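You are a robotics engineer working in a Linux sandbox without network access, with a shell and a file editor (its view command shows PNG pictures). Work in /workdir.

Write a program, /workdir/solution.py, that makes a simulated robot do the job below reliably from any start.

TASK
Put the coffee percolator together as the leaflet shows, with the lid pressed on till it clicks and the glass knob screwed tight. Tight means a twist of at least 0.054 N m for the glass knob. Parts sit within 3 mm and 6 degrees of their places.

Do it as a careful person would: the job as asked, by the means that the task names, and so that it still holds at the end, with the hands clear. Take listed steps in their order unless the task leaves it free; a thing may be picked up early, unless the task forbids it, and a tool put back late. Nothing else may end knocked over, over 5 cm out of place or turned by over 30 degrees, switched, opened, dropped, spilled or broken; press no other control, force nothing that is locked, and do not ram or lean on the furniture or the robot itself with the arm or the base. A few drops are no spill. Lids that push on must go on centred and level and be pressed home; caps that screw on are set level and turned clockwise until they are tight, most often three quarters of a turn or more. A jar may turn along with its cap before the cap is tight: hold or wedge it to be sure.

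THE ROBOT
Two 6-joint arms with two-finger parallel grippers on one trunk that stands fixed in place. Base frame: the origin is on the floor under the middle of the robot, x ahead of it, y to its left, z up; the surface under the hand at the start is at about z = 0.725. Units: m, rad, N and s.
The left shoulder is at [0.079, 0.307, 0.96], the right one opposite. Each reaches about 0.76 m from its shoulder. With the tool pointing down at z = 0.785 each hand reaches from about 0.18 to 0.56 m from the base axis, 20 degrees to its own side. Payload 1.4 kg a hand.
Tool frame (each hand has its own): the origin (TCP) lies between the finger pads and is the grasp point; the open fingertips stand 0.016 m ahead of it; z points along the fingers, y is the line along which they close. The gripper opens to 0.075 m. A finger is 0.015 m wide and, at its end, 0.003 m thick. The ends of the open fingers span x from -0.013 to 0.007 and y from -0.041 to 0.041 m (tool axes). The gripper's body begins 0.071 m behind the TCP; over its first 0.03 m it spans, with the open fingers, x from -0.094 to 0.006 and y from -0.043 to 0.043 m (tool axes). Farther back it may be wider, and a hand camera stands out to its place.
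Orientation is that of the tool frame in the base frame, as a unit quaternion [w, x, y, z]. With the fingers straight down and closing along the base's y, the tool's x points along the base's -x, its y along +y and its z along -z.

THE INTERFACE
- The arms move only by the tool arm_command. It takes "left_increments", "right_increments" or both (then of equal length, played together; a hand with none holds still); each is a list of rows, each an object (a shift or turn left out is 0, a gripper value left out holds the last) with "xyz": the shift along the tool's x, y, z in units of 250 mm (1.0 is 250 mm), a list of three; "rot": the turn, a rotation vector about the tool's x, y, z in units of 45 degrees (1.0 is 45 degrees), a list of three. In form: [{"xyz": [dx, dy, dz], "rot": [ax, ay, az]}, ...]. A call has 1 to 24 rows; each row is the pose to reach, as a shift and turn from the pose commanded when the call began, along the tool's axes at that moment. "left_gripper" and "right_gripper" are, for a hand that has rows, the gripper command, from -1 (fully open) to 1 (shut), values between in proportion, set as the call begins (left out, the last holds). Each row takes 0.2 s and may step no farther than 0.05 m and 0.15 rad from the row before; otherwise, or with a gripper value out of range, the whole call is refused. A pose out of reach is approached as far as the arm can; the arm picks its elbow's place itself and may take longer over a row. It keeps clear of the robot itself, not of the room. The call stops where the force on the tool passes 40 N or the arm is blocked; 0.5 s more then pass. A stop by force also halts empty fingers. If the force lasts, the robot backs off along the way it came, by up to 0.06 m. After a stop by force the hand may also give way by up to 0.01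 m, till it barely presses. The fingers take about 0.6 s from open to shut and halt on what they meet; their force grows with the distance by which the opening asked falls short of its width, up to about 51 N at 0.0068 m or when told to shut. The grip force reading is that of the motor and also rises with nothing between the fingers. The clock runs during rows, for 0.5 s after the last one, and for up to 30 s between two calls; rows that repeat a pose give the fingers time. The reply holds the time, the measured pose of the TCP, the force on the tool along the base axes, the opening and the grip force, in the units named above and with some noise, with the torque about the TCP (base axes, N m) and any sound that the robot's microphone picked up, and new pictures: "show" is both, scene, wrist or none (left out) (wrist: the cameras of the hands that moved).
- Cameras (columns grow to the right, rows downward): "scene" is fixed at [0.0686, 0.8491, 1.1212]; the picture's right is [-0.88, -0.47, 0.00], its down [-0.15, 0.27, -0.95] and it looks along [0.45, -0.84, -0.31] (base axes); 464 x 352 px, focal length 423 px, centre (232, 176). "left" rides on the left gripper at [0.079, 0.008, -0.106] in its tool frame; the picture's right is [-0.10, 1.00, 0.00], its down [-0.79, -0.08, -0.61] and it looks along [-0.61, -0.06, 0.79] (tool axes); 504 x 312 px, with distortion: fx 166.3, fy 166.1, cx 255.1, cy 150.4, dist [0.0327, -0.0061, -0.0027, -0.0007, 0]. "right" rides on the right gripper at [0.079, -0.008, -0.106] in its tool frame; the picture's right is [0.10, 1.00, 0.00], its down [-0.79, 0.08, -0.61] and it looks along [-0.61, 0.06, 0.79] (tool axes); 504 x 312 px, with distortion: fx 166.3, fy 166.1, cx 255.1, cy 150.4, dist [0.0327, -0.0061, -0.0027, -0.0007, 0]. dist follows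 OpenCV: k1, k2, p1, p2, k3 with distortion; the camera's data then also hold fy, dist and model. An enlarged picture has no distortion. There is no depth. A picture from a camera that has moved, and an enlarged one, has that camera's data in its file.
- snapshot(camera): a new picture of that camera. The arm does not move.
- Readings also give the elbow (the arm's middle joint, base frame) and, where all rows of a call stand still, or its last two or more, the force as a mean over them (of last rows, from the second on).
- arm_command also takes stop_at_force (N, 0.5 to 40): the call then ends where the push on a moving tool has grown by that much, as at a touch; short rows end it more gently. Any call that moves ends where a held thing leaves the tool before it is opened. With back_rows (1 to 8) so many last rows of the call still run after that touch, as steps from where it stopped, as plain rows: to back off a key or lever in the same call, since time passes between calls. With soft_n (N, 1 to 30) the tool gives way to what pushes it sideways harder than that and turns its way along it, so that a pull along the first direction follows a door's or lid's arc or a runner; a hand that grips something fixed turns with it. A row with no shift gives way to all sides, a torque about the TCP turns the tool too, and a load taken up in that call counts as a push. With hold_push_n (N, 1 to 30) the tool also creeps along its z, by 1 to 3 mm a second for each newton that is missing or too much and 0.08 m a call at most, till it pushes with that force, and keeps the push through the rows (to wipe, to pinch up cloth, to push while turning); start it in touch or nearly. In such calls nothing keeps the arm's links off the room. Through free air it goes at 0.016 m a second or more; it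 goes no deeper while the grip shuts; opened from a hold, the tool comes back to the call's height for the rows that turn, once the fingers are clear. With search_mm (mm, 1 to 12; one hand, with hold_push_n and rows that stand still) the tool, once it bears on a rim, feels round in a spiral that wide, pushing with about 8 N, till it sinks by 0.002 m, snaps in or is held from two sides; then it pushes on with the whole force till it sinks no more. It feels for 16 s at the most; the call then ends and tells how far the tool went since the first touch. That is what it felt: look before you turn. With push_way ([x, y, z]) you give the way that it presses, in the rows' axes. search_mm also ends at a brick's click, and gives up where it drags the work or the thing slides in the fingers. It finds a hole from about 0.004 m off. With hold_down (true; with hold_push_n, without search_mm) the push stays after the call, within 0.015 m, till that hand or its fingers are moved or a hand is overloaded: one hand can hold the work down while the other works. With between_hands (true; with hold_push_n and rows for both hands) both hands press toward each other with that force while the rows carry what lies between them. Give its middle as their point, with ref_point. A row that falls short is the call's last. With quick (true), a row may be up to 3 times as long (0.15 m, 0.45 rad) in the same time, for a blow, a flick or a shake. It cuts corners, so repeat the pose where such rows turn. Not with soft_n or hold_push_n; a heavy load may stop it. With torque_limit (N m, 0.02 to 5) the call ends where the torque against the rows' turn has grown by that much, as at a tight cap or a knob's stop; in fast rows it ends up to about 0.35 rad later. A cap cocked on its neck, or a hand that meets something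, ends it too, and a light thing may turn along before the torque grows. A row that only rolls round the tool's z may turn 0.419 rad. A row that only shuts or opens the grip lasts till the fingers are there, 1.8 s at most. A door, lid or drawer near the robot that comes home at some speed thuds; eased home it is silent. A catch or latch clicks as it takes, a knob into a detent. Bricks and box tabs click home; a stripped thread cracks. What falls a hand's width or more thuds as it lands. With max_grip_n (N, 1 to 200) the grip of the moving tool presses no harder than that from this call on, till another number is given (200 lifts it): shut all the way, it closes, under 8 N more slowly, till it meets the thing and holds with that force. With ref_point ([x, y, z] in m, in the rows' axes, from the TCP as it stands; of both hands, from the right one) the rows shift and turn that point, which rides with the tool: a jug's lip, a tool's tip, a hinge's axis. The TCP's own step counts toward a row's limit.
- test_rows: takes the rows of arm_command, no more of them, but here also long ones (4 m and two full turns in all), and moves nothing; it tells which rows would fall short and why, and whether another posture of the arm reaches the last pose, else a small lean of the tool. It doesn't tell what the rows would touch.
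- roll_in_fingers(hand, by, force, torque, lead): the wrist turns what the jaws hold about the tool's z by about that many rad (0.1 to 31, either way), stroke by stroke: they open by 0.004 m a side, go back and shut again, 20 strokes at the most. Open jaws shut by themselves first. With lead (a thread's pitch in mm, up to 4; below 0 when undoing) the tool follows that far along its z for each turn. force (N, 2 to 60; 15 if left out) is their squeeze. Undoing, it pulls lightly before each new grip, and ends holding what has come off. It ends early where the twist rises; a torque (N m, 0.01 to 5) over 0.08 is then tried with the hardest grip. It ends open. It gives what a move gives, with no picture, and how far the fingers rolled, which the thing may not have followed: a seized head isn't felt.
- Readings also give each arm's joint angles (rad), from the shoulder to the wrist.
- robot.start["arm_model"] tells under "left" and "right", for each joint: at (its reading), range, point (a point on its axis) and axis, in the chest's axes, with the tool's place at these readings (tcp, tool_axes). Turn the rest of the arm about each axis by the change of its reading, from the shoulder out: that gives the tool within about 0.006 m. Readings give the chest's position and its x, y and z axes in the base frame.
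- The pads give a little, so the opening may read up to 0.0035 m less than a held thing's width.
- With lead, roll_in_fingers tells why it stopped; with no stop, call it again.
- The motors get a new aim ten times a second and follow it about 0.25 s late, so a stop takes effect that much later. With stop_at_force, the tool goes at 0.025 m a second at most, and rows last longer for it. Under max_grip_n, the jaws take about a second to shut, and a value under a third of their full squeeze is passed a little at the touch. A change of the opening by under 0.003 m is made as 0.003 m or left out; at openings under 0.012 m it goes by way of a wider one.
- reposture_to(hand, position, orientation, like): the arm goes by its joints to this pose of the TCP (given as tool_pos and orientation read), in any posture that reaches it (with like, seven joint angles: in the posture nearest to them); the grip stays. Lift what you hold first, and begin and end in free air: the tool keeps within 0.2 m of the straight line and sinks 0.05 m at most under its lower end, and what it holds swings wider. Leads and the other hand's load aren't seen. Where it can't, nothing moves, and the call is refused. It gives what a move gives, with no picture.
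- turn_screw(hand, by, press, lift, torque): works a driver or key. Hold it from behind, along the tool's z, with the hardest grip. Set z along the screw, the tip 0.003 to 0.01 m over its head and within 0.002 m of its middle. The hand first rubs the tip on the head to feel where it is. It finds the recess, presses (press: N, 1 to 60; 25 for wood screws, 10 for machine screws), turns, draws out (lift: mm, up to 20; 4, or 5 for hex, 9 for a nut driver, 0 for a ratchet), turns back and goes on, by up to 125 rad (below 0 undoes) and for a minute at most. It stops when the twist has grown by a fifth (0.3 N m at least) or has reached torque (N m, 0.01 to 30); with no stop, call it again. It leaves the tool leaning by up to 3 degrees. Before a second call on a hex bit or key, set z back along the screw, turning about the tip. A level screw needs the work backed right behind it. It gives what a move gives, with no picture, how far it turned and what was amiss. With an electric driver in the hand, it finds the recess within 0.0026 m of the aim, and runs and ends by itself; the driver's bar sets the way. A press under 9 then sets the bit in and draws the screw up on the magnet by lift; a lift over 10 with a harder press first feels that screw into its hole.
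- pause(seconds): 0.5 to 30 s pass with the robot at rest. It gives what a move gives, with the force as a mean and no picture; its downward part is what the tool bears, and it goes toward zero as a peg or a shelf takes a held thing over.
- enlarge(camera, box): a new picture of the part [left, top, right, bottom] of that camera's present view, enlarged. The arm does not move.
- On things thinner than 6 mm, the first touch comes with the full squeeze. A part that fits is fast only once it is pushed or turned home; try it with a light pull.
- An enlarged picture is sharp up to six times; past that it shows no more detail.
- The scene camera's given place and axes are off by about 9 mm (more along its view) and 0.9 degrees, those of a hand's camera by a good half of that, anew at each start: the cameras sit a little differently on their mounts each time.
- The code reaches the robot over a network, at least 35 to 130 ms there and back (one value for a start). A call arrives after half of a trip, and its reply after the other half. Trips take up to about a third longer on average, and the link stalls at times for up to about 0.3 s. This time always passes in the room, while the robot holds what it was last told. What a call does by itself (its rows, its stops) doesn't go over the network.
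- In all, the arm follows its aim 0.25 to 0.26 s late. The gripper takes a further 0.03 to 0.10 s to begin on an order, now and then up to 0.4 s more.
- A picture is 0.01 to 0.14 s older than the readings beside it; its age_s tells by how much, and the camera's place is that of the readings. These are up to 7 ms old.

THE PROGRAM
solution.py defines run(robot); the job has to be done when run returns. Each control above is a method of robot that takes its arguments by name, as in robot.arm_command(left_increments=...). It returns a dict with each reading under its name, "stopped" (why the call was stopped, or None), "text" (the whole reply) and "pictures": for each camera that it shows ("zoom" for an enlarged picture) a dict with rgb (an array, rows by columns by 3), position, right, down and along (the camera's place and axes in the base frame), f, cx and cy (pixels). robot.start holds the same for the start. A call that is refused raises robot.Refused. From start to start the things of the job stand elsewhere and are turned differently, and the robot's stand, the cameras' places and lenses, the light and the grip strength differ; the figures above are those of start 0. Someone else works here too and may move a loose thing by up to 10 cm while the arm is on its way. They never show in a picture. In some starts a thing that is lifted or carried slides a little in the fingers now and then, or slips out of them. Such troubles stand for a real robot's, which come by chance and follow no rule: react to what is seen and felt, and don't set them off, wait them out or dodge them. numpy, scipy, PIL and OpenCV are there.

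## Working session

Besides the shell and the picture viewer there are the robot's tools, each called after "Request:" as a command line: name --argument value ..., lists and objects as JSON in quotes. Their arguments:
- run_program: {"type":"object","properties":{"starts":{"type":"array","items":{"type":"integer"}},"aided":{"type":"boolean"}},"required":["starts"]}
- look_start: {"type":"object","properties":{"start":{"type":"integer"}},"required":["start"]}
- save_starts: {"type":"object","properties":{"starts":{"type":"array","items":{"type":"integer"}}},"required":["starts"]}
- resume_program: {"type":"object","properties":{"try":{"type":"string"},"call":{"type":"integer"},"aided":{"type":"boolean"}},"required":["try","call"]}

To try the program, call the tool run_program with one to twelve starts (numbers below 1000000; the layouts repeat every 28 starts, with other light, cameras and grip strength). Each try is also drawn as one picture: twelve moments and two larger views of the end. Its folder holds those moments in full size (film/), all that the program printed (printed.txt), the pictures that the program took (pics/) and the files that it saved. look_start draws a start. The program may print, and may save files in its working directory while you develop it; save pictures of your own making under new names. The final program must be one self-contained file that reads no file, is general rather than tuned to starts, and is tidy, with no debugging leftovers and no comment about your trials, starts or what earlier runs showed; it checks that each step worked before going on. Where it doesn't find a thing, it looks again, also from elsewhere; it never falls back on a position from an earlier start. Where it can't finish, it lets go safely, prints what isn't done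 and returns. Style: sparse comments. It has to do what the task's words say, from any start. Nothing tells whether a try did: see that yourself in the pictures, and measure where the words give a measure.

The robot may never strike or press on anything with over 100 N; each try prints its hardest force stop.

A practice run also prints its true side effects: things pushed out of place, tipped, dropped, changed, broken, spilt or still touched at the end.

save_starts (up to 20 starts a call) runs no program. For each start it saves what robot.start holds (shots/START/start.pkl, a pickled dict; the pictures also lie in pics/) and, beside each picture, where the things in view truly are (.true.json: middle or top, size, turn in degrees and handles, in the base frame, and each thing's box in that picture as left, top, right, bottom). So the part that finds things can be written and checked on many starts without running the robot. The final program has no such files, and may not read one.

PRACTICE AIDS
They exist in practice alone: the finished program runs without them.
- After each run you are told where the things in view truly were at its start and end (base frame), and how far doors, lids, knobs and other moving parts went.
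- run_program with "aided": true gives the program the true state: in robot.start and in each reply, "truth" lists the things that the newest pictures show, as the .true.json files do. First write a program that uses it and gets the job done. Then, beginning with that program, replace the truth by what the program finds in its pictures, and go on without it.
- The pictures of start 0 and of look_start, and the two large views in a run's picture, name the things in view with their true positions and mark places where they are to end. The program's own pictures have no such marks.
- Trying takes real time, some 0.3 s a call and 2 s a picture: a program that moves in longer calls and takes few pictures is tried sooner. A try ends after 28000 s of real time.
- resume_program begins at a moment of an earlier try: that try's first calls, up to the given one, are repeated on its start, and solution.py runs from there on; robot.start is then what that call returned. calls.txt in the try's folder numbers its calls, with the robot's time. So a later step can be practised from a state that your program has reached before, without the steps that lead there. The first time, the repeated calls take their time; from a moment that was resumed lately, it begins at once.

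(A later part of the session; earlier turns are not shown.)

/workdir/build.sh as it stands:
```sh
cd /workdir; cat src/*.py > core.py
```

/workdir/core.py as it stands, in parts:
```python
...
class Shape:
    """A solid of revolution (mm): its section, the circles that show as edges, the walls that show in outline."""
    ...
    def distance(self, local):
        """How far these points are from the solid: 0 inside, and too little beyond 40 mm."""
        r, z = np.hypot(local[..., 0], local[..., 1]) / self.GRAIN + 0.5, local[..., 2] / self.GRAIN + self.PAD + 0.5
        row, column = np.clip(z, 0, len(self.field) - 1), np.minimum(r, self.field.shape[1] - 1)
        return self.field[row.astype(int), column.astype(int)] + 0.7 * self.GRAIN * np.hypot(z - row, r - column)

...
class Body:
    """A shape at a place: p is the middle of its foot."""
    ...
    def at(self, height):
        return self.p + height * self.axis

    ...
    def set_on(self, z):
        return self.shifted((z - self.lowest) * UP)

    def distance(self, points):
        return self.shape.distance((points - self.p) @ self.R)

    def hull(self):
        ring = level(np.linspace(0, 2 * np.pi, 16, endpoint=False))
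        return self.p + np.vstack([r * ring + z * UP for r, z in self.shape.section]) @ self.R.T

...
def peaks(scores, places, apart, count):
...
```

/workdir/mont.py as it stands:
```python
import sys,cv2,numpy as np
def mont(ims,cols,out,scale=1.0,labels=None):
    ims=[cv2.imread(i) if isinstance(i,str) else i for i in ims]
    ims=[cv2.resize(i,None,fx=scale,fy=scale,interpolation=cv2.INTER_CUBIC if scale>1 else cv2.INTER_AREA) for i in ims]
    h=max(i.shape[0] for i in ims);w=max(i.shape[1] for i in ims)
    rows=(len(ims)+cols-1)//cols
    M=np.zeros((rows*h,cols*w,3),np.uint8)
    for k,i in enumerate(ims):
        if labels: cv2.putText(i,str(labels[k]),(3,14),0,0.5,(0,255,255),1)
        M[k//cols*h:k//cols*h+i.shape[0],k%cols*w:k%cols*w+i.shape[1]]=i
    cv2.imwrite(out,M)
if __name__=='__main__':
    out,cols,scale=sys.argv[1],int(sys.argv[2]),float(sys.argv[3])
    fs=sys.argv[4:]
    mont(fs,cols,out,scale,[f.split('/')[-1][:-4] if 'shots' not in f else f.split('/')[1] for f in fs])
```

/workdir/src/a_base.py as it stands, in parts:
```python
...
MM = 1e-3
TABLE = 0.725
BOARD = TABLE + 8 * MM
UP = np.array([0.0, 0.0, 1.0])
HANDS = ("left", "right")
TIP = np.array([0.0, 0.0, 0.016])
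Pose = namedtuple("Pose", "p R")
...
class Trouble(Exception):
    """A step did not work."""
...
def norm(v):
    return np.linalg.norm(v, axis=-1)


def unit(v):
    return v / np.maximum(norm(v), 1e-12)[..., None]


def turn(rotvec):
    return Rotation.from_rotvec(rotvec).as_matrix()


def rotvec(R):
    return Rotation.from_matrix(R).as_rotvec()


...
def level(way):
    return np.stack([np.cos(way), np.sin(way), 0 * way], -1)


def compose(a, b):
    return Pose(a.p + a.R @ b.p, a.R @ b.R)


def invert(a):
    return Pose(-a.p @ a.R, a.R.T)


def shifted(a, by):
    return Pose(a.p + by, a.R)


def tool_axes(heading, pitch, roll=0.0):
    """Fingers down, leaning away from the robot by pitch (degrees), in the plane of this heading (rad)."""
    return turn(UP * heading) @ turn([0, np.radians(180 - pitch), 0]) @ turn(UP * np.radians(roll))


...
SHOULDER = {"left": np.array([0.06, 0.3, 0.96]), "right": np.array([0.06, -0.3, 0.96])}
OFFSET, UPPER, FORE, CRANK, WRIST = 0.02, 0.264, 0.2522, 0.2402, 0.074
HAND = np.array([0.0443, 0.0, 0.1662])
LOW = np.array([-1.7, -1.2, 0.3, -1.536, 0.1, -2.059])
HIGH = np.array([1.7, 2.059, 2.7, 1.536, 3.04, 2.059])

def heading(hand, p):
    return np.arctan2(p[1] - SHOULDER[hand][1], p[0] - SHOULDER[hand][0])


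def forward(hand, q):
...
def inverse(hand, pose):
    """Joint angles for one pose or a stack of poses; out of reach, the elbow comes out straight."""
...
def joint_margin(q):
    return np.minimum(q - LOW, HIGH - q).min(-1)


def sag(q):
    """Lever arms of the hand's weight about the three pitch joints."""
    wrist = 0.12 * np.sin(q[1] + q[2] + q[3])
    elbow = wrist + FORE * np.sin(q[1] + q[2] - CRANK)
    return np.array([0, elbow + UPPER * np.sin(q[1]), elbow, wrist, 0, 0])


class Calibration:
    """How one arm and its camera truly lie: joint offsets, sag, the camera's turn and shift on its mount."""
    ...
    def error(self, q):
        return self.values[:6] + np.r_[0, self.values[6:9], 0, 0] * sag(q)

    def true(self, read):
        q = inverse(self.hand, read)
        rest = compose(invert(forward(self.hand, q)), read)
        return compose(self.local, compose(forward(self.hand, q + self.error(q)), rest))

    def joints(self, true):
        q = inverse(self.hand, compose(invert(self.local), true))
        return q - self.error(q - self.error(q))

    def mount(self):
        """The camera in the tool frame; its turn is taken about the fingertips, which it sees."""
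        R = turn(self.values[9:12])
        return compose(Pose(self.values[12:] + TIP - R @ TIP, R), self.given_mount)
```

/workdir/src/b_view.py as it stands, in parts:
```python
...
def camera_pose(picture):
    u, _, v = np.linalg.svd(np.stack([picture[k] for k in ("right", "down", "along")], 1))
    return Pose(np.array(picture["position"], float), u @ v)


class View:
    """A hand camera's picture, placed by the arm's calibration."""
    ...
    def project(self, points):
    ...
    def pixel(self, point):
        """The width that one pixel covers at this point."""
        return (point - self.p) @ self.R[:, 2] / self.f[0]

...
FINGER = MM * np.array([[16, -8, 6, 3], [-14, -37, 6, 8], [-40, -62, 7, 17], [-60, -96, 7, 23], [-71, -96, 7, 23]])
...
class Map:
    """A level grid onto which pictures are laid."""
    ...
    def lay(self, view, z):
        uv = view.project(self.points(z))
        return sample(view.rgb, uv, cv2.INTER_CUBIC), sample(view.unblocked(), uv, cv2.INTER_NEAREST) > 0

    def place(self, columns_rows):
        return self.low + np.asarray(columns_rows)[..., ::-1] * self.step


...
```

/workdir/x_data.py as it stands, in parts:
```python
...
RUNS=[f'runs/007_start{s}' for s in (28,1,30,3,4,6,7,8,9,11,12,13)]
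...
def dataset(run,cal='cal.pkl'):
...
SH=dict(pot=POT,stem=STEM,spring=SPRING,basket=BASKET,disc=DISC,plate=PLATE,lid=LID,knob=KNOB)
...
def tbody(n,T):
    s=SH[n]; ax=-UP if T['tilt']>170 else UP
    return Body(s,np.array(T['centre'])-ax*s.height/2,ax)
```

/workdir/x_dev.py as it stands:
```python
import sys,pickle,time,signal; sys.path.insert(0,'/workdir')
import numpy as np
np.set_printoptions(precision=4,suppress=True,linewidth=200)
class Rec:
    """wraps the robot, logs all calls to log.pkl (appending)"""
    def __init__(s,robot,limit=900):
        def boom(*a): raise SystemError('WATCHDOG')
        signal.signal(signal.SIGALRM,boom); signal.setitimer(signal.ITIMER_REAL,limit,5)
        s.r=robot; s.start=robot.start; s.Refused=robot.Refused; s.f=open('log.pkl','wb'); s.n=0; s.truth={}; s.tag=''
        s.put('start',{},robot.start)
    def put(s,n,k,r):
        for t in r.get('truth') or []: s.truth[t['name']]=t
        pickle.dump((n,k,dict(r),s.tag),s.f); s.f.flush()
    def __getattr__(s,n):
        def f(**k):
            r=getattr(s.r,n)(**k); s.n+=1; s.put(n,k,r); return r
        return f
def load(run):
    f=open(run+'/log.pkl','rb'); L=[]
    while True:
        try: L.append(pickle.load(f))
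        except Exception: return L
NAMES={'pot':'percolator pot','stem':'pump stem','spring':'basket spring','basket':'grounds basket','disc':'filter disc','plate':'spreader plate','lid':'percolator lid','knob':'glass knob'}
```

```bash
cd /workdir; export OMP_NUM_THREADS=1; python3 - <<'E'
s=open('src/a_base.py').read()
s=s.replace("LOW = np.array([-1.7, -1.2, 0.3,","LOW = np.array([-1.7, -1.2, 0.55,").replace("HIGH = np.array([1.7, 2.059, 2.7,","HIGH = np.array([1.7, 2.059, 2.8,")
s=s.replace('''def tool_axes(heading, pitch, roll=0.0):
    """Fingers down, leaning away from the robot by pitch (degrees), in the plane of this heading (rad)."""
    return turn(UP * heading) @ turn([0, np.radians(180 - pitch), 0]) @ turn(UP * np.radians(roll))
''','''def tool_axes(way, pitch, roll=0.0):
    """Fingers down, leaning by pitch (degrees) toward this way (rad)."""
    return (turn(np.multiply.outer(way, UP)) @ turn(np.multiply.outer(np.radians(180 - pitch), [0, 1, 0]))
            @ turn(UP * np.radians(roll)))


def combinations(*values):
    return [v.ravel() for v in np.meshgrid(*values, indexing="ij")]
''')
s=s.replace('''    wrist = 0.12 * np.sin(q[1] + q[2] + q[3])
    elbow = wrist + FORE * np.sin(q[1] + q[2] - CRANK)
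    return np.array([0, elbow + UPPER * np.sin(q[1]), elbow, wrist, 0, 0])
''','''    wrist = 0.12 * np.sin(q[..., 1] + q[..., 2] + q[..., 3])
    elbow = wrist + FORE * np.sin(q[..., 1] + q[..., 2] - CRANK)
    return np.stack([0 * wrist, elbow + UPPER * np.sin(q[..., 1]), elbow, wrist, 0 * wrist, 0 * wrist], -1)
''')
s=s.replace("return Pose(a.p + a.R @ b.p, a.R @ b.R)","return Pose(a.p + b.p @ a.R.T, a.R @ b.R)")
open('src/a_base.py','w').write(s)
E
cat > src/c2_parts.py <<'E'


# ---------------------------------------------------------------- the parts
# A grip is its height on the part, the width there, and how far it lies behind the fingertips; the first is best.

POT = Shape("pot", [(0, 0), (52.4, 0), (47.5, 132), (48.1, 132), (48.1, 135), (45.1, 135), (49.5, 5), (0, 5)],
            [(48.1, 135), (45.1, 135), (52.4, 0)], [(52.4, 2, 47.5, 130)])
STEM = Shape("pump stem", [(0, 0), (24, 0), (24, 1.5), (4.4, 11), (4.4, 58), (8.5, 58), (8.5, 60), (4.4, 60), (4.4, 139),
                           (3.3, 142), (0, 142)],
             [(24.1, 1), (8.5, 59.8), (2.3, 142)], [(4.45, 13, 4.45, 56), (4.45, 62, 4.45, 138)],
             [(126, 9, 10), (85, 9, 5), (110, 9, 3), (42, 9, 7), (1, 48, 7)])
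SPRING = Shape("spring", [(5.6, 0), (7.1, 0), (7.1, 16), (5.6, 16)],
               [(7.1, 15), (5.6, 15), (7.1, 0.5)], [(7.1, 1, 7.1, 15)], [(12, 15, 5), (8, 15, 3), (8, 15, 1.5)], blur=0.3)
BASKET = Shape("basket", [(5, 0), (31, 0), (33.9, 2.7), (34.9, 38), (35.9, 38), (35.9, 40), (33.2, 40), (32, 3), (7.5, 3),
                          (7.5, 34), (6.6, 37), (5, 37)],
               [(35.9, 40), (33.2, 40), (33.9, 2.7), (6.6, 37), (5, 37)], [(33.9, 4, 34.9, 37)], [(27, 15, 8)])
DISC = Shape("filter disc", [(9.4, 0), (28.4, 0), (28.4, 2.4), (12.3, 2.4), (12.3, 11), (9.4, 11)],
             [(28.4, 1.9), (12.3, 2.4), (12.3, 11), (9.4, 11)], [(12.3, 3, 12.3, 10)], [(8.5, 25, 2), (9.5, 25, 2)])
PLATE = Shape("spreader plate", [(5.2, 0), (31, 0), (31, 5), (37.4, 5), (37.4, 6.9), (8.9, 6.9), (8.9, 18), (6.5, 18), (5.2, 16.4)],
              [(37.4, 6.9), (8.9, 18), (5.2, 16.4), (8.9, 6.9)], [(8.9, 8, 8.9, 17)], [(14, 18, 3), (15, 18, 3)])
LID = Shape("lid", [(11.5, 18), (42, 6), (42, 0), (44.5, 0), (44.5, 6.3), (49.5, 6.3), (49.5, 8.3), (15.9, 20), (15.9, 33), (11.5, 33)],
            [(49.5, 8.3), (15.9, 33), (11.5, 33), (15.9, 20)], [(15.9, 21, 15.9, 32)], [(28, 32, 4), (29, 32, 4)])
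KNOB = Shape("glass knob", [(0, 0), (10, 0), (10, 7), (15.4, 7), (15.3, 20), (11.5, 28), (5, 31), (0, 31)],
             [(10.1, 7), (15.4, 7), (11.5, 27.8)], [(15.4, 8, 15.3, 20), (15.3, 20, 11.5, 27.8)],
             [(17, 31, 5), (15, 31, 5)], blur=0.5, clear=True)
PARTS = (STEM, SPRING, BASKET, DISC, PLATE, LID, KNOB)

# The height of each part's foot over the pot's foot once it is in place.
SEAT = {STEM: 3 * MM, SPRING: 63 * MM, BASKET: 79 * MM, DISC: 82 * MM, PLATE: 114 * MM, LID: 128.7 * MM, KNOB: 154.7 * MM}
E
cat > src/d_arm.py <<'E'


# ---------------------------------------------------------------- motion

OPEN = 0.075


class Arm:
    """One arm, moved in true poses."""

    def __init__(self, rig, hand):
        self.rig, self.hand = rig, hand
        self.lens = rig.reply["pictures"][hand]
        self.calibration = Calibration(hand, compose(invert(self.read()), camera_pose(self.lens)))
        self.held = None  # a body in the tool frame

    @property
    def other(self):
        return next(arm for arm in self.rig.arms.values() if arm is not self)

    def reading(self, name):
        return self.rig.reply[f"{self.hand}_{name}"]

    def read(self):
        w, x, y, z = self.reading("orientation")
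        return Pose(np.array(self.reading("tool_pos"), float), Rotation.from_quat([x, y, z, w]).as_matrix())

    def pose(self):
        return self.calibration.true(self.read())

    def gap(self):
        return self.reading("finger_gap")

    def load(self):
        return self.held.moved(self.pose())

    def rows(self, path):
        """Rows that lead from the present reading through these joint angles."""
        here = invert(self.read())
        steps = [compose(here, forward(self.hand, q)) for q in path]
        return [{"xyz": (s.p / 0.25).tolist(), "rot": (rotvec(s.R) / (np.pi / 4)).tolist()} for s in steps]

    def command(self, rows, **options):
        return self.rig.call("arm_command", **{f"{self.hand}_increments": rows}, **options)

    def follow(self, path, **options):
        for k in range(0, len(path), 24):
            stopped = self.command(self.rows(path[k:k + 24]), **options)["stopped"]
            if stopped:
                return stopped
        return None

    def joint_path(self, a, b, step=0.03):
        poses = [forward(self.hand, q) for q in np.linspace(a, b, 5)]
        rate = max(max(norm(v.p - u.p) / step, norm(rotvec(u.R.T @ v.R)) / 0.11) for u, v in zip(poses, poses[1:]))
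        return list(np.linspace(a, b, int(4 * rate) + 2)[1:])

    def move(self, goal, step=0.015, **options):
        """Go in a straight line. Returns why the arm was stopped, if it was."""
        p, R = self.pose()
        spin = rotvec(R.T @ goal.R)
        n = int(max(norm(goal.p - p) / step, norm(spin) / 0.1)) + 1
        poses = [Pose(p + (goal.p - p) * k / n, R @ turn(spin * k / n)) for k in range(1, n + 1)]
        return self.follow([self.calibration.joints(pose) for pose in poses], **options)

    def settle(self, goal, tolerance=0.5 * MM, tries=4, step=0.015):
        for _ in range(tries):
            if norm(self.pose().p - goal.p) < tolerance:
                break
            if self.move(goal, step):
                raise Trouble("the hand met something")

    def grip(self, gap, force=200):
        command = float(np.clip(1 - 2 * gap / OPEN, -1, 1))
        self.command([{}] * 6, **{f"{self.hand}_gripper": command}, max_grip_n=force)

    def view(self, picture):
        view = View(picture, self.calibration, self.gap())
        view.other_hand = self.other.pose(), self.other.gap()
        return view

    def snapshot(self):
        return self.view(self.rig.call("snapshot", camera=self.hand)["pictures"][self.hand])

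    def zoom(self, points, room=0.0):
        """An enlarged picture that holds these points, with some room around them."""
        wide = self.view(self.lens)
        wide.read = self.read()
        wide.place()
        points = np.atleast_2d(points)
        uv, pad = wide.project(points), room / abs(wide.pixel(points.mean(0)))
        low, high = np.clip(uv.min(0) - pad, 0, wide.size), np.clip(uv.max(0) + pad, 0, wide.size)
        half = wide.size / 2 * np.clip(((high - low) / wide.size).max(), 1 / 6, 1)
        middle = np.clip((low + high) / 2, half, wide.size - half)
        box = [int(round(v)) for v in (*(middle - half), *(middle + half))]
        return self.view(self.rig.call("enlarge", camera=self.hand, box=box)["pictures"]["zoom"])

    def correct(self, view, motion):
        """Take up what a picture says about where the hand truly is."""
        self.calibration.local = compose(motion, self.calibration.local)
        view.move(motion)


class Rig:
    """The robot with its latest readings."""

    def __init__(self, robot):
        self.robot, self.reply = robot, robot.start
        self.arms = {hand: Arm(self, hand) for hand in HANDS}

    def call(self, name, **arguments):
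        reply = getattr(self.robot, name)(**arguments)
        if "left_tool_pos" in reply:
            self.reply = reply
        return reply

    def move_both(self, goals):
        for _ in range(4):
            paths = {arm: arm.joint_path(inverse(arm.hand, arm.read()), arm.calibration.joints(goal)) for arm, goal in goals.items()}
            n = max(len(path) for path in paths.values()) + 1
            rows = {f"{arm.hand}_increments": arm.rows((path + path[-1:] * n)[:min(n, 24)]) for arm, path in paths.items()}
            if self.call("arm_command", **rows)["stopped"]:
                raise Trouble("an arm was stopped on its way")
            if n <= 24:
                return


# Where the hands look from: reach, bearing away from the middle (degrees), height, pitch, roll.
SURVEY = [(0.22, 0, 0.95, -8, 0), (0.24, -30, 0.94, 10, 55), (0.36, -20, 0.94, -3, 0), (0.46, -8, 0.95, 16, -35),
          (0.40, 2, 1.00, 12, 0), (0.45, 12, 0.94, 12, 35), (0.35, 16, 0.94, -3, 0), (0.27, 18, 0.95, 20, -55)]
PARK = (0.24, 12, 0.98, 5, 0)


def survey_pose(hand, reach, bearing, height, pitch, roll):
    side = 1 if hand == "left" else -1
    way = np.radians(bearing) * side
    return Pose(SHOULDER[hand] * [1, 1, 0] + reach * level(way) + height * UP, tool_axes(way, pitch, roll * side))
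E
cat > src/e_world.py <<'E'


# ---------------------------------------------------------------- the table top

def signed_distance(mask):
    mask = mask.astype(np.uint8)
    return cv2.distanceTransform(mask, cv2.DIST_L2, 5) - cv2.distanceTransform(1 - mask, cv2.DIST_L2, 5)


def blobs(mask, least):
    count, labels, stats, _ = cv2.connectedComponentsWithStats(mask.astype(np.uint8))
    return [labels == k for k in np.argsort(-stats[1:, 4]) + 1 if stats[k, 4] >= least]


def opened(mask, size):
    return cv2.morphologyEx(mask.astype(np.uint8), cv2.MORPH_OPEN, cv2.getStructuringElement(cv2.MORPH_ELLIPSE, (size, size))) > 0


class Table:
    """What lies on the table, seen from above."""

    def __init__(self, views):
        self.map = Map((0.16, -0.56), (0.94, 0.72), 2 * MM)
        self.tones, self.seen = self.map.mosaic(views)
        red, green, blue = np.moveaxis(cv2.GaussianBlur(self.tones, (0, 0), 1), 2, 0)
        bright = green > np.median(green[self.seen]) - 0.7
        boards = np.zeros(red.shape, np.uint8)
        for blob in blobs(opened((np.minimum(green, blue) - red > 0.12) & bright, 7), 4000):
            corners = cv2.boxPoints(cv2.minAreaRect(cv2.findNonZero(blob.astype(np.uint8))))
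            cv2.fillConvexPoly(boards, np.round(corners).astype(np.int32), 1)
        self.on_board = signed_distance(boards) * self.map.step
        beakers = opened((green - blue > 0.75) | (green - np.maximum(red, blue) > 0.22), 9) & bright
        self.beakers = beakers & (self.on_board < -0.02) & (self.map.xy[..., 1] < -0.25)
        self.off_beakers = -signed_distance(self.beakers) * self.map.step
        rough = norm(cv2.morphologyEx(np.dstack([red, green, blue]), cv2.MORPH_GRADIENT, np.ones((3, 3)))) > 0.22
        self.room = np.minimum(signed_distance(self.seen & bright & ~rough) * self.map.step, np.abs(self.on_board))

    def height(self, points, room=0.0):
        return np.where(self.map.pick(self.on_board, points) > -room, BOARD, TABLE)

    def clearance(self, points, radii):
        over_beakers = np.maximum(self.map.pick(self.off_beakers, points), points[..., 2] - TABLE - 0.095)
        return np.minimum(points[..., 2] - self.height(points, radii + 3 * MM), over_beakers) - radii


def hand_balls(gap):
    """Balls that cover the hand: their middles in the tool frame, and their radii."""
    balls = [(0.097, 0, -0.128, 0.022), (-0.044, 0, -0.18, 0.045), (-0.044, 0, -0.25, 0.045), (0.04, 0, -0.125, 0.025)]
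    balls += [(x, y, z, 0.028) for x in (-0.068, -0.02) for y in (-0.022, 0.022) for z in (-0.09, -0.13)]
    for z in MM * np.array([16, 12, 7, 0, -8, -17, -28, -40, -52]):
        far, near, thick = (np.interp(-z, -FINGER[:, 0], FINGER[:, k]) for k in (1, 2, 3))
        r = thick / 2
        for x in np.linspace(far + r, near - r, int((near - far) / (thick + 3 * MM)) + 2):
            balls += [(x, side * (gap / 2 + r), min(z, TIP[2] - r), r) for side in (-1, 1)]
    balls = np.array(balls)
    return balls[:, :3], balls[:, 3]


def carried(poses, points):
    return poses.p[..., None, :] + points @ np.swapaxes(poses.R, -1, -2)


def gap_to(body, points, radii):
    return (body.distance(points) - radii).min(-1)


class World:
    """Where things are, and which poses of a hand are free."""

    def __init__(self, table):
        self.table = table
        self.bodies = {}
        self.fittings = np.zeros((0, 4))  # balls on the pot's handle and spout, about its foot

    @property
    def pot(self):
        return self.bodies[POT]

    def seat(self, shape, over=0.0):
        return Body(shape, self.pot.at(SEAT[shape] + over))

    def around(self, shape):
        return [body for other, body in self.bodies.items() if other is not shape]

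    def clearance(self, arm, points, radii, but=None, both=True):
        """For each set of balls, how far it stays from all things above the table."""
        free = np.full(points.shape[:-2], 0.1)
        for body in self.around(but):
            near = norm(points - body.middle).min(-1) < body.shape.radius + body.shape.height / 2 + 0.08
            if near.any():
                free[near] = np.minimum(free[near], gap_to(body, points[near], radii))
        balls = self.fittings + np.r_[self.pot.p, 0] if POT in self.bodies else []
        if both:
            coarse = np.array([[-0.01, 0, -0.025], [-0.03, 0, -0.1], [0.08, 0, -0.125], [-0.044, 0, -0.22]])
            balls = [*balls, *np.c_[carried(arm.other.pose(), coarse), [0.05, 0.075, 0.04, 0.06]]]
        for *middle, radius in balls:
            free = np.minimum(free, (norm(points - middle) - radii).min(-1) - radius)
        return free

    def rate(self, arm, poses, gap, body=None, least=5 * MM, back=0.04):
        """The cost of each pose, infinite where the hand can't be or can't get there; body is the part between its fingers."""
        away = shifted(poses, back * retreat(poses))
        q = arm.calibration.joints(poses)
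        margin = np.minimum(joint_margin(q), joint_margin(arm.calibration.joints(away)))
        cost = 0.25 * q[:, 5] ** 2 + 1.5 * (q[:, 4] - np.pi / 2) ** 2 + 3 * np.maximum(0.3 - margin, 0)
        cost[(margin < 0.03) | (poses.R[:, 2, 2] > -0.2)] = np.inf
        middles, radii = hand_balls(gap)
        for stage in ("table", "part", "things"):
            open_ = np.isfinite(cost)
            points = carried(Pose(poses.p[open_], poses.R[open_]), middles)
            if not open_.any():
                break
            if stage == "table":
                free = (self.table.clearance(points, radii) - 0.3 * np.maximum(radii - 3 * MM, 0)).min(-1)
                cost[open_] += np.where(free < MM, np.inf, 0)
            elif stage == "part" and body:
                cost[open_] += np.where(gap_to(body, points, radii) < 0.7 * MM, np.inf, 0)
            elif stage == "things":
                free = self.clearance(arm, points, radii, body and body.shape, both=False)
                cost[open_] += np.where(free < least, np.inf, 100 * np.maximum(4 * least - free, 0))
        return cost

    def route(self, arm, goal, but=None):
        """Joint angles that lead clear of everything to this pose."""
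        middles, radii = hand_balls(arm.gap())
        if arm.held:
            extra = np.vstack([arm.held.hull()[::2], np.linspace(arm.held.p, arm.held.top, 12)])
            middles, radii = np.vstack([middles, extra]), np.r_[radii, np.full(len(extra), 3 * MM)]

        def free(path):
            poses = [compose(arm.calibration.local, forward(arm.hand, q + arm.calibration.error(q))) for q in path]
            points = carried(Pose(np.array([p.p for p in poses]), np.array([p.R for p in poses])), middles)
            return np.minimum(self.clearance(arm, points, radii, but), self.table.clearance(points, radii).min(-1))

        def raised(pose):
            steps = [[arm.calibration.joints(pose)]]
            for rise in (0.03, 0.07, 0.12, 0.17, 0.23):
                inward = np.arange(0, 0.25, 0.01)[:, None] * -level(heading(arm.hand, pose.p))
                q = arm.calibration.joints(Pose(pose.p + rise * UP + inward, np.tile(pose.R, (len(inward), 1, 1))))
                if (joint_margin(q) > 0.04).any():
                    steps.append(steps[-1] + [q[np.argmax(joint_margin(q) > 0.04)]])
            return steps

        ups, downs = raised(arm.pose()), raised(goal)
        ends = free([ups[0][0], downs[0][0]])
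        best, best_slack = None, -np.inf
        for up, down in sorted(((u, d) for u in ups for d in downs), key=lambda pair: len(pair[0]) + len(pair[1])):
            stops = up + down[::-1]
            path = [q for a, b in zip(stops, stops[1:]) for q in arm.joint_path(a, b)]
            fine = np.vstack([np.linspace(a, b, 3, endpoint=False) for a, b in zip(stops[:1] + path, path)])
            moved = [np.abs(fine - end).max(1) for end in (stops[0], stops[-1])]
            need = np.minimum(0.02, np.minimum(*(end - 2 * MM + 0.03 * d for end, d in zip(ends, moved))))
            slack = (free(fine) - need).min()
            if slack > best_slack:
                best, best_slack = path, slack
            if slack >= 0:
                break
        if best_slack < -8 * MM:
            raise Trouble("no clear way for the hand")
        return best

    def viewpoint(self, arm, point, distance, slant, but=None, ahead=(10, 16, 22), turned=0.0):
        """A pose whose camera sees this point from about this distance and angle to the vertical, and its cost."""
        ways, pitches, aheads = combinations(np.radians(np.arange(-100, 101, 20)), np.arange(-10, 61, 5), ahead)
        R = tool_axes(heading(arm.hand, point) + ways, pitches)
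        rays = (R @ np.stack([-np.sin(np.radians(aheads)), 0 * aheads, np.cos(np.radians(aheads))], -1)[..., None])[..., 0]
        poses = Pose(point - distance * rays - R @ arm.calibration.mount().p, R)
        cost = self.rate(arm, poses, OPEN, least=0.02, back=0) + ((pitches + aheads - slant) / 12) ** 2 + 0.5 * (ways - turned) ** 2
        sight = point - rays[:, None] * np.linspace(0.03, distance, 30)[:, None]
        cost += 20 * (self.clearance(arm, sight, 0.0, but, both=False) < 0.012) * (but is not POT)
        k = np.argmin(cost)
        return Pose(poses.p[k], poses.R[k]), cost[k]


def retreat(pose):
    return unit(UP - 0.6 * pose.R[..., 2])


# ---------------------------------------------------------------- choosing grips and regrips

LEANS = np.arange(-180, 180, 5)


def axes_about(axis, y):
    x = unit(np.cross(y, axis))
    return np.stack([x, np.cross(axis, x), axis], -1)


def holding(shape, grip, lean):
    """The part in the tool frame when it is taken at this grip, the tool leaning so from the part's axis."""
    height, _, depth = shape.grips[grip]
    axis = tool_axes(0.0, lean)[2]
    return Body(shape, TIP + [1.3 * MM - 0.25 * depth, 0, -depth] - height * axis, axis)


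def poses_for(held, body, step=15):
    """The tool poses, all round the body's axis, that bring what is held to it."""
    side = np.cross(UP, body.axis) if norm(body.axis[:2]) > 1e-6 else np.array([0, 1.0, 0])
    spins = turn(np.outer(np.radians(np.arange(0, 360, step)), UP))
    R = axes_about(body.axis, side) @ spins @ axes_about(held.axis, np.array([0, 1.0, 0])).T
    return Pose(body.p - R @ held.p, R)


def opening(shape, grip):
    return shape.grips[grip, 1] + 0.014
E
python3 - <<'E'
s=open('/workdir/src/b_view.py').read()
s=s.replace('''    def place(self, columns_rows):''','''    def mosaic(self, views):
        """The median of the views' tones at the height of the boards, and where there is any."""
        layers = []
        for view in views:
            rgb, seen = self.lay(view, BOARD)
            seen &= norm(self.points(BOARD) - view.p) < 0.55
            layers.append(np.where(seen[..., None], np.log(rgb.astype(np.float32) + 20), np.inf))
        layers = np.sort(layers, 0)
        count = np.isfinite(layers).sum(0, keepdims=True)
        tones = sum(np.take_along_axis(layers, np.maximum(k, 0), 0)[0] for k in ((count - 1) // 2, count // 2)) / 2
        return np.where(count[0] > 0, tones, 3).astype(np.float32), count[0, ..., 0] > 0

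    def pick(self, layer, points):
        cell = np.clip((points[..., :2] - self.low) / self.step + 0.5, 0, np.array(layer.shape[:2]) - 1).astype(int)
        return layer[cell[..., 0], cell[..., 1]]

    def place(self, columns_rows):''')
open('/workdir/src/b_view.py','w').write(s)
E
./build.sh; cat > x_t7.py <<'E'
from x_data import *
ims=[]
for r in RUNS[:12]:
    rig,V=dataset(r); T=Table([v for v in V if v.tag=='survey'])
    im=np.clip(np.exp(T.tones)-20,0,255).astype(np.uint8)[...,::-1].copy()
    im[np.abs(T.on_board)<.0025]=(0,0,255); im[np.abs(T.off_beakers)<.0025]=(255,0,255); im[np.abs(T.room-.03)<.0015]=(0,255,0)
    ims.append(im[::-1,::-1].copy())
mont(ims,3,'v/a.png',.8,[r[9:] for r in RUNS])
E
time timeout 300 python3 x_t7.py
```

```text
real	0m10.870s
user	0m8.633s
sys	0m1.989s
```

View /workdir/v/a.png

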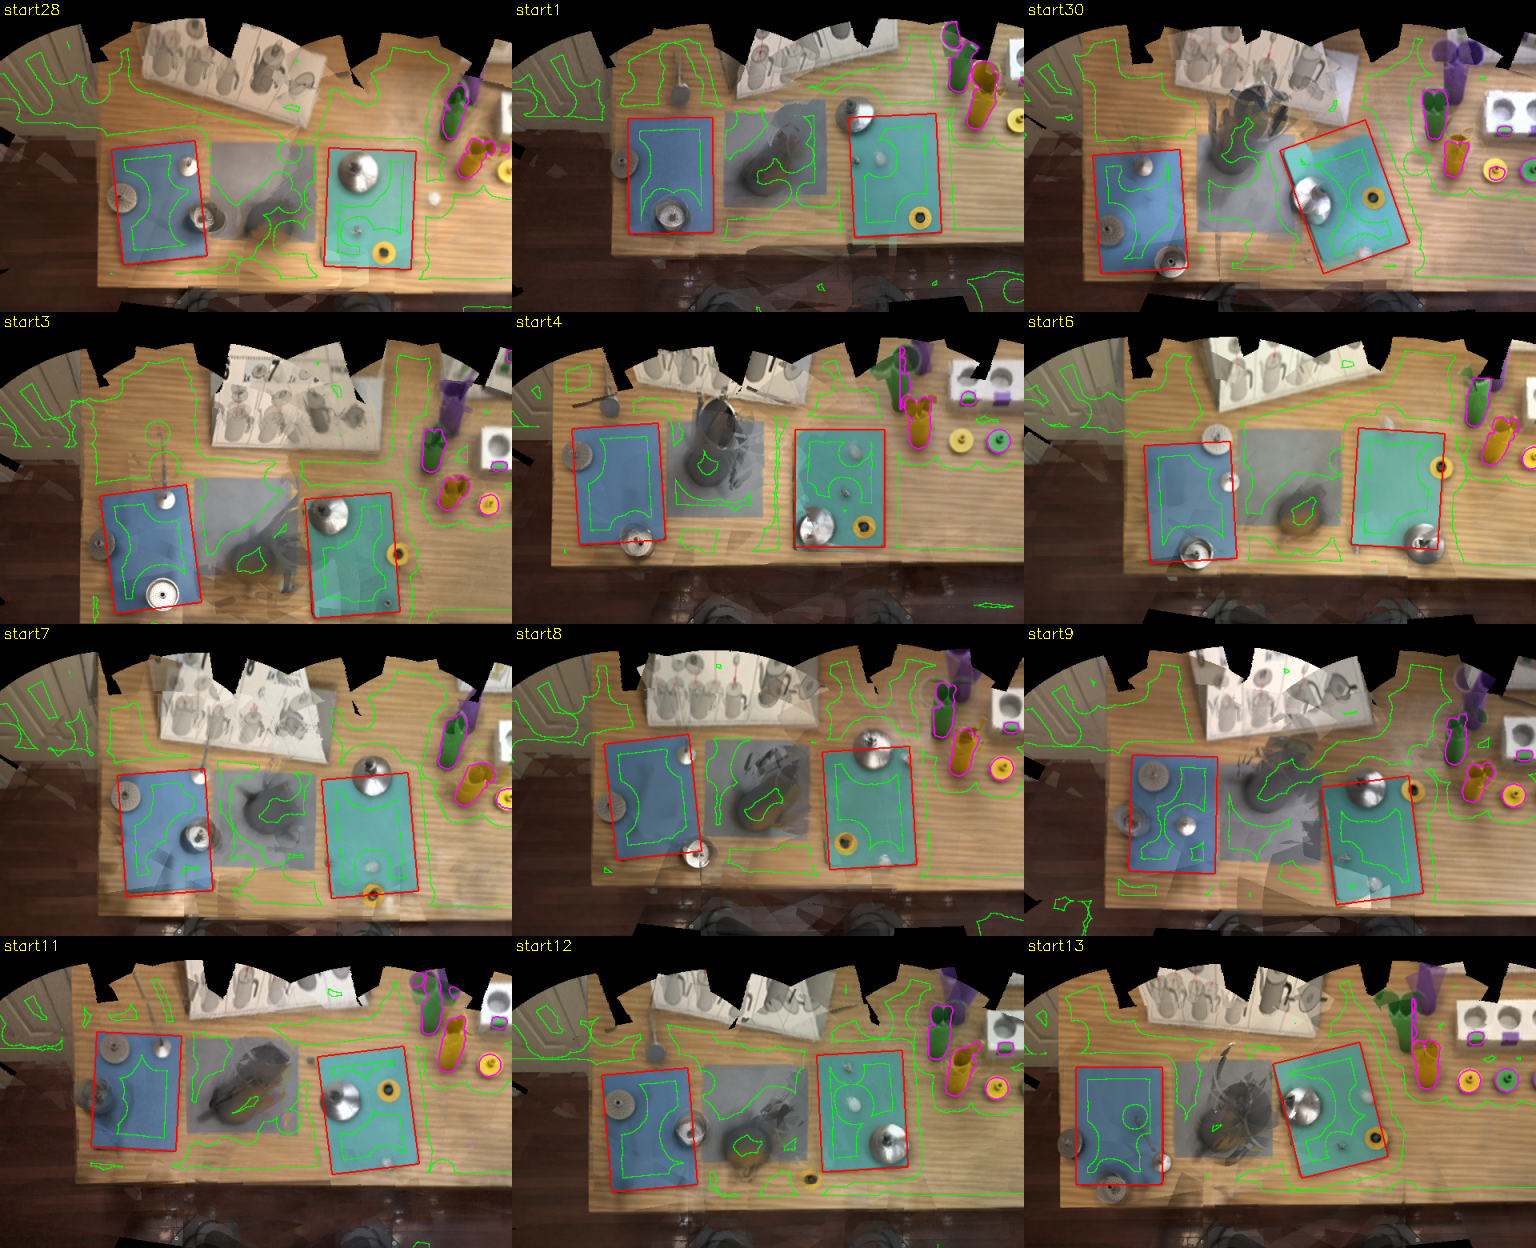

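```bash
cd /workdir; export OMP_NUM_THREADS=1; python3 - <<'E'
s=open('src/e_world.py').read()
a=s.index("        rough = norm("); b=s.index("    def height(self")
s=s[:a]+'''        cv2.fillConvexPoly(boards, cv2.convexHull(cv2.findNonZero(boards)), 1)
        self.among_boards = signed_distance(boards) * self.map.step

'''+s[b:]
s=s.replace("(green - np.maximum(red, blue) > 0.22), 9) & bright","((green - blue > 0.2) & (green - red > 0.12)), 9)")
s+='''

class Planner:
    """Finds the cheapest chain of grips and put-downs that ends with the left hand ready to fit a part."""

    def __init__(self, world, arms):
        self.world, self.arms = world, arms

    def costs(self, arm, body, back=0.04):
        """For each grip and lean, the cost of the best way to hold this body."""
        shape, costs = body.shape, []
        for grip in range(len(shape.grips)):
            options = [poses_for(holding(shape, grip, lean), body) for lean in LEANS]
            poses = Pose(*(np.concatenate(column) for column in zip(*options)))
            cost = self.world.rate(arm, poses, opening(shape, grip), body, back=back) + 40 * poses.R[:, 2, 1] ** 2 * (body.tilt > 45)
            costs.append(cost.reshape(len(LEANS), -1).min(1) + 0.5 * grip)
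        return np.array(costs)

    def fitting_costs(self, shape):
        arm = self.arms["left"]
        costs = self.costs(arm, self.world.seat(shape, STAGE[shape] - SEAT[shape]), back=0.0)
        costs[1 if shape is STEM else 2:] = np.inf
        return costs + np.where(np.abs(LEANS - 22) < 25, ((LEANS - 22) / 8) ** 2, np.inf)

    def spots(self, shape, lying):
        """Free flat places for a put-down, the handiest first."""
        table = self.world.table
        points = table.map.points(TABLE)[::8, ::8].reshape(-1, 3)
        points[:, 2] = table.height(points)
        size = shape.radius + 0.012
        flat = np.minimum(table.map.pick(table.among_boards, points), np.abs(table.map.pick(table.on_board, points))) > size
        points = points[flat]
        free = self.world.clearance(self.arms["left"], points[:, None] + [[0, 0, 0.005], [0, 0, 0.1]], 0.0, shape, both=False)
        reach = [norm((points - SHOULDER[hand])[:, :2]) for hand in HANDS]
        cost = 30 * np.maximum(shape.radius + 0.07 - free, 0) + 8 * np.maximum(reach[0] - 0.42, 0) + 10 * np.maximum(0.3 - reach[0], 0)
        cost += 8 * np.maximum(reach[1] - 0.48, 0) * (shape is not STEM) + 1e3 * (free < shape.radius + 0.02)
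        return [points[k] for k in peaks(-cost, points, 0.06, 2 if lying else 5) if cost[k] < 1e3]

    def rests(self, shape, lying):
        if not lying:
            return [Body(shape, spot) for spot in self.spots(shape, lying)]
        bodies = []
        for spot in self.spots(shape, lying):
            for way in np.radians(np.arange(0, 360, 30)):
                body = laid(shape, spot, way)
                body = body.set_on(self.world.table.height(body.p))
                line = np.linspace(body.p, body.top, 12)
                if (self.world.table.map.pick(self.world.table.among_boards, line).min() > 0.01
                        and self.world.clearance(self.arms["left"], line[None], shape.radius, shape, both=False)[0] > 0.02):
                    bodies.append(body)
        return bodies

    def plan(self, body):
        """The arm, grip and lean to take this body with, and where to put it down (None: fit it now)."""
        shape = body.shape
        ends = [body, flipped(body)] if shape is SPRING and body.tilt > 45 else [body]
        goal = {"left": self.fitting_costs(shape), "right": np.inf}
        places, tables = list(ends), [{hand: self.costs(arm, end) for hand, arm in self.arms.items()} for end in ends]
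        for lying in (None, False, True):
            if lying is not None:
                rests = self.rests(shape, lying)
                places += rests
                tables += [{hand: self.costs(arm, rest) for hand, arm in self.arms.items()} for rest in rests]
            slack = 0 if shape is STEM else 2
            loose = [{hand: np.min([np.roll(c, k, 1) + abs(k) for k in range(-slack, slack + 1)], 0) for hand, c in t.items()} for t in tables]
            rest_cost = np.array([np.min(t["left"] + goal["left"]) for t in tables])
            for _ in range(3):
                onward = {hand: np.min([np.full_like(goal["left"], np.inf)] + [t[hand] + c + REGRIP for t, c in zip(loose, rest_cost)][len(ends):], 0)
                          for hand in HANDS}
                rest_cost = np.minimum(rest_cost, [min(np.min(t[hand] + onward[hand]) for hand in HANDS) for t in tables])
            if rest_cost[:len(ends)].min() < (REGRIP if lying is None else 4 * REGRIP if not lying else np.inf):
                break
        else:
            raise Trouble(f"no grip on the {shape.name}")
        first = int(np.argmin(rest_cost[:len(ends)]))
        options = [(tables[first]["left"] + goal["left"], "left", None)]
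        options += [(tables[first][hand] + loose[k][hand] + rest_cost[k] + REGRIP, hand, places[k])
                    for k in range(len(ends), len(places)) for hand in HANDS]
        cost, hand, place = min(options, key=lambda option: option[0].min())
        grip, lean = np.unravel_index(cost.argmin(), cost.shape)
        return ends[first], self.arms[hand], grip, LEANS[lean], place


REGRIP = 6.0


def flipped(body):
    return Body(body.shape, body.top, -body.axis, body.score)


def laid(shape, middle, way):
    """A part on its side, its top pointing this way."""
    axis = level(way) - UP * (0.145 if shape is STEM else 0)
    return Body(shape, middle - unit(axis) * shape.height / 2, axis).set_on(middle[2])
'''
open('src/e_world.py','w').write(s)
s=open('src/c2_parts.py').read()
s+='''# The same, where the part waits to be measured before it goes in.
STAGE = {STEM: 143 * MM, SPRING: 157 * MM, BASKET: 170 * MM, DISC: 170 * MM, PLATE: 172 * MM, LID: 165 * MM, KNOB: 180 * MM}
'''
open('src/c2_parts.py','w').write(s)
E
./build.sh; cat > x_t8.py <<'E'
from x_data import *
def truth_body(n,T):
    s=SH[n]; c=np.array(T['centre'])
    if n=='pot': return Body(s,np.r_[c[:2],TABLE])
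    if 45<T['tilt']<135: return laid(s,np.r_[c[:2],T['foot_top_z'][0]],heading('left',c) if n=='stem' else 1.)
    return tbody(n,T)
for r in RUNS[:12]:
    rig,V=dataset(r); W=World(Table([v for v in V if v.tag=='survey'])); P=Planner(W,rig.arms)
    for n,T in V[-1].truth.items():
        if T: W.bodies[SH[n]]=truth_body(n,T)
    print(r)
    for s in PARTS:
        if s not in W.bodies: continue
        t=time.time(); b=W.bodies[s]; out=''
        try:
            for k in range(5):
                b,arm,grip,lean,place=P.plan(b); out+=f' {arm.hand[0]} g{grip} {lean}'
                if place is None: break
                out+=f' ->{place.middle[:2].round(2)} t{place.tilt:.0f} a{np.degrees(np.arctan2(*place.axis[1::-1])):.0f};'; b=W.bodies[s]=place
        except Trouble as e: out+=str(e)
        print('  ',s.name,out,round(time.time()-t,1),flush=True); del W.bodies[s]
E
time timeout 550 python3 x_t8.py
```

```text
runs/007_start28
   pump stem  l g0 20 0.4
   spring  l g0 25 0.3
   basket  l g0 20 0.1
   filter disc  l g0 30 0.2
   spreader plate  l g0 20 0.1
   lid  r g0 5 ->[ 0.34 -0.16] t0 a0; l g0 20 0.8
   glass knob  r g0 -135 ->[ 0.3  -0.13] t90 a-60; r g0 50 ->[0.32 0.18] t0 a0; l g0 20 3.8
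runs/007_start1
   pump stem no grip on the pump stem 2.8
   spring  l g0 40 0.2
   basket  l g0 25 0.1
   filter disc  r g0 25 ->[ 0.46 -0.08] t0 a0; l g0 20 0.8
   spreader plate  l g0 20 0.1
   lid  r g0 45 ->[ 0.48 -0.06] t0 a0; l g0 25 0.8
   glass knob  r g0 5 ->[ 0.45 -0.06] t0 a0; l g0 25 0.8
runs/007_start30
   pump stem  l g0 25 0.4
   spring  l g0 20 0.3
   basket  l g0 20 0.1
   filter disc  l g0 30 0.2
   spreader plate  l g0 20 0.1
   lid  l g0 20 0.2
   glass knob  l g0 20 0.1
runs/007_start3
   pump stem  l g0 20 0.4
   spring  l g0 25 0.2
   basket  l g0 20 0.1
   filter disc  l g0 40 0.2
   spreader plate  l g0 20 0.2
   lid  l g0 25 0.2
   glass knob  r g0 -135 ->[ 0.21 -0.1 ] t90 a-60; r g0 50 ->[ 0.34 -0.08] t0 a0; l g0 20 3.7
runs/007_start4
   pump stem no grip on the pump stem 6.0
   spring  l g0 30 0.2
   basket  l g0 25 0.1
   filter disc  l g0 25 0.1
   spreader plate  l g0 25 0.1
   lid  l g0 25 0.1
   glass knob  r g0 20 ->[ 0.38 -0.02] t0 a0; l g0 25 0.8
runs/007_start6
   pump stem  l g0 25 0.4
   spring  r g2 -70 ->[0.35 0.16] t90 a-120; l g2 55 ->[ 0.4  -0.13] t0 a0; l g0 20 6.0
   basket  l g0 20 0.1
   filter disc  r g0 35 ->[0.37 0.24] t0 a0; l g0 20 0.7
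   spreader plate  l g0 20 0.1
   lid  l g0 40 0.1
   glass knob  r g0 30 ->[0.35 0.16] t0 a0; l g0 20 0.7
runs/007_start7
   pump stem  l g0 20 0.4
   spring  l g0 20 0.3
   basket  l g0 20 0.1
   filter disc  l g0 25 0.1
   spreader plate  l g0 20 0.1
   lid  r g0 15 ->[ 0.32 -0.03] t0 a0; l g0 20 0.8
   glass knob  l g0 30 0.1
runs/007_start8
   pump stem  l g0 25 0.4
   spring  r g0 30 ->[0.35 0.  ] t0 a0; l g0 20 1.3
   basket  l g0 20 0.1
   filter disc  l g0 20 0.2
   spreader plate  l g0 20 0.1
   lid  r g0 25 ->[ 0.45 -0.13] t0 a0; l g0 25 0.8
   glass knob  l g0 25 0.2
runs/007_start9
   pump stem  l g0 25 0.4
   spring  l g0 20 0.3
   basket  l g0 20 0.1
   filter disc  r g0 5 ->[0.38 0.  ] t0 a0; l g0 20 0.8
   spreader plate  l g0 20 0.1
   lid  l g0 40 0.1
   glass knob  l g0 20 0.2
runs/007_start11
   pump stem  l g0 35 0.4
   spring no grip on the spring 4.4
   basket  l g0 20 0.1
   filter disc  r g0 10 ->[ 0.4  -0.02] t0 a0; l g0 20 0.7
   spreader plate  l g0 30 0.1
   lid  l g0 40 0.1
   glass knob  l g0 35 0.1
runs/007_start12
   pump stem no grip on the pump stem 2.5
   spring  r g0 30 ->[ 0.45 -0.08] t0 a0; l g0 20 1.3
   basket  l g0 20 0.1
   filter disc  l g0 20 0.2
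   spreader plate  l g0 20 0.1
   lid  l g0 40 0.1
   glass knob  l g0 40 0.1
runs/007_start13
   pump stem  l g0 20 0.4
   spring  l g0 30 0.2
   basket  l g0 20 0.1
   filter disc  l g0 30 0.2
   spreader plate  l g0 20 0.2
   lid  l g0 20 0.1
   glass knob  l g0 40 0.1
real	1m3.506s
user	1m0.457s
sys	0m2.671s
```

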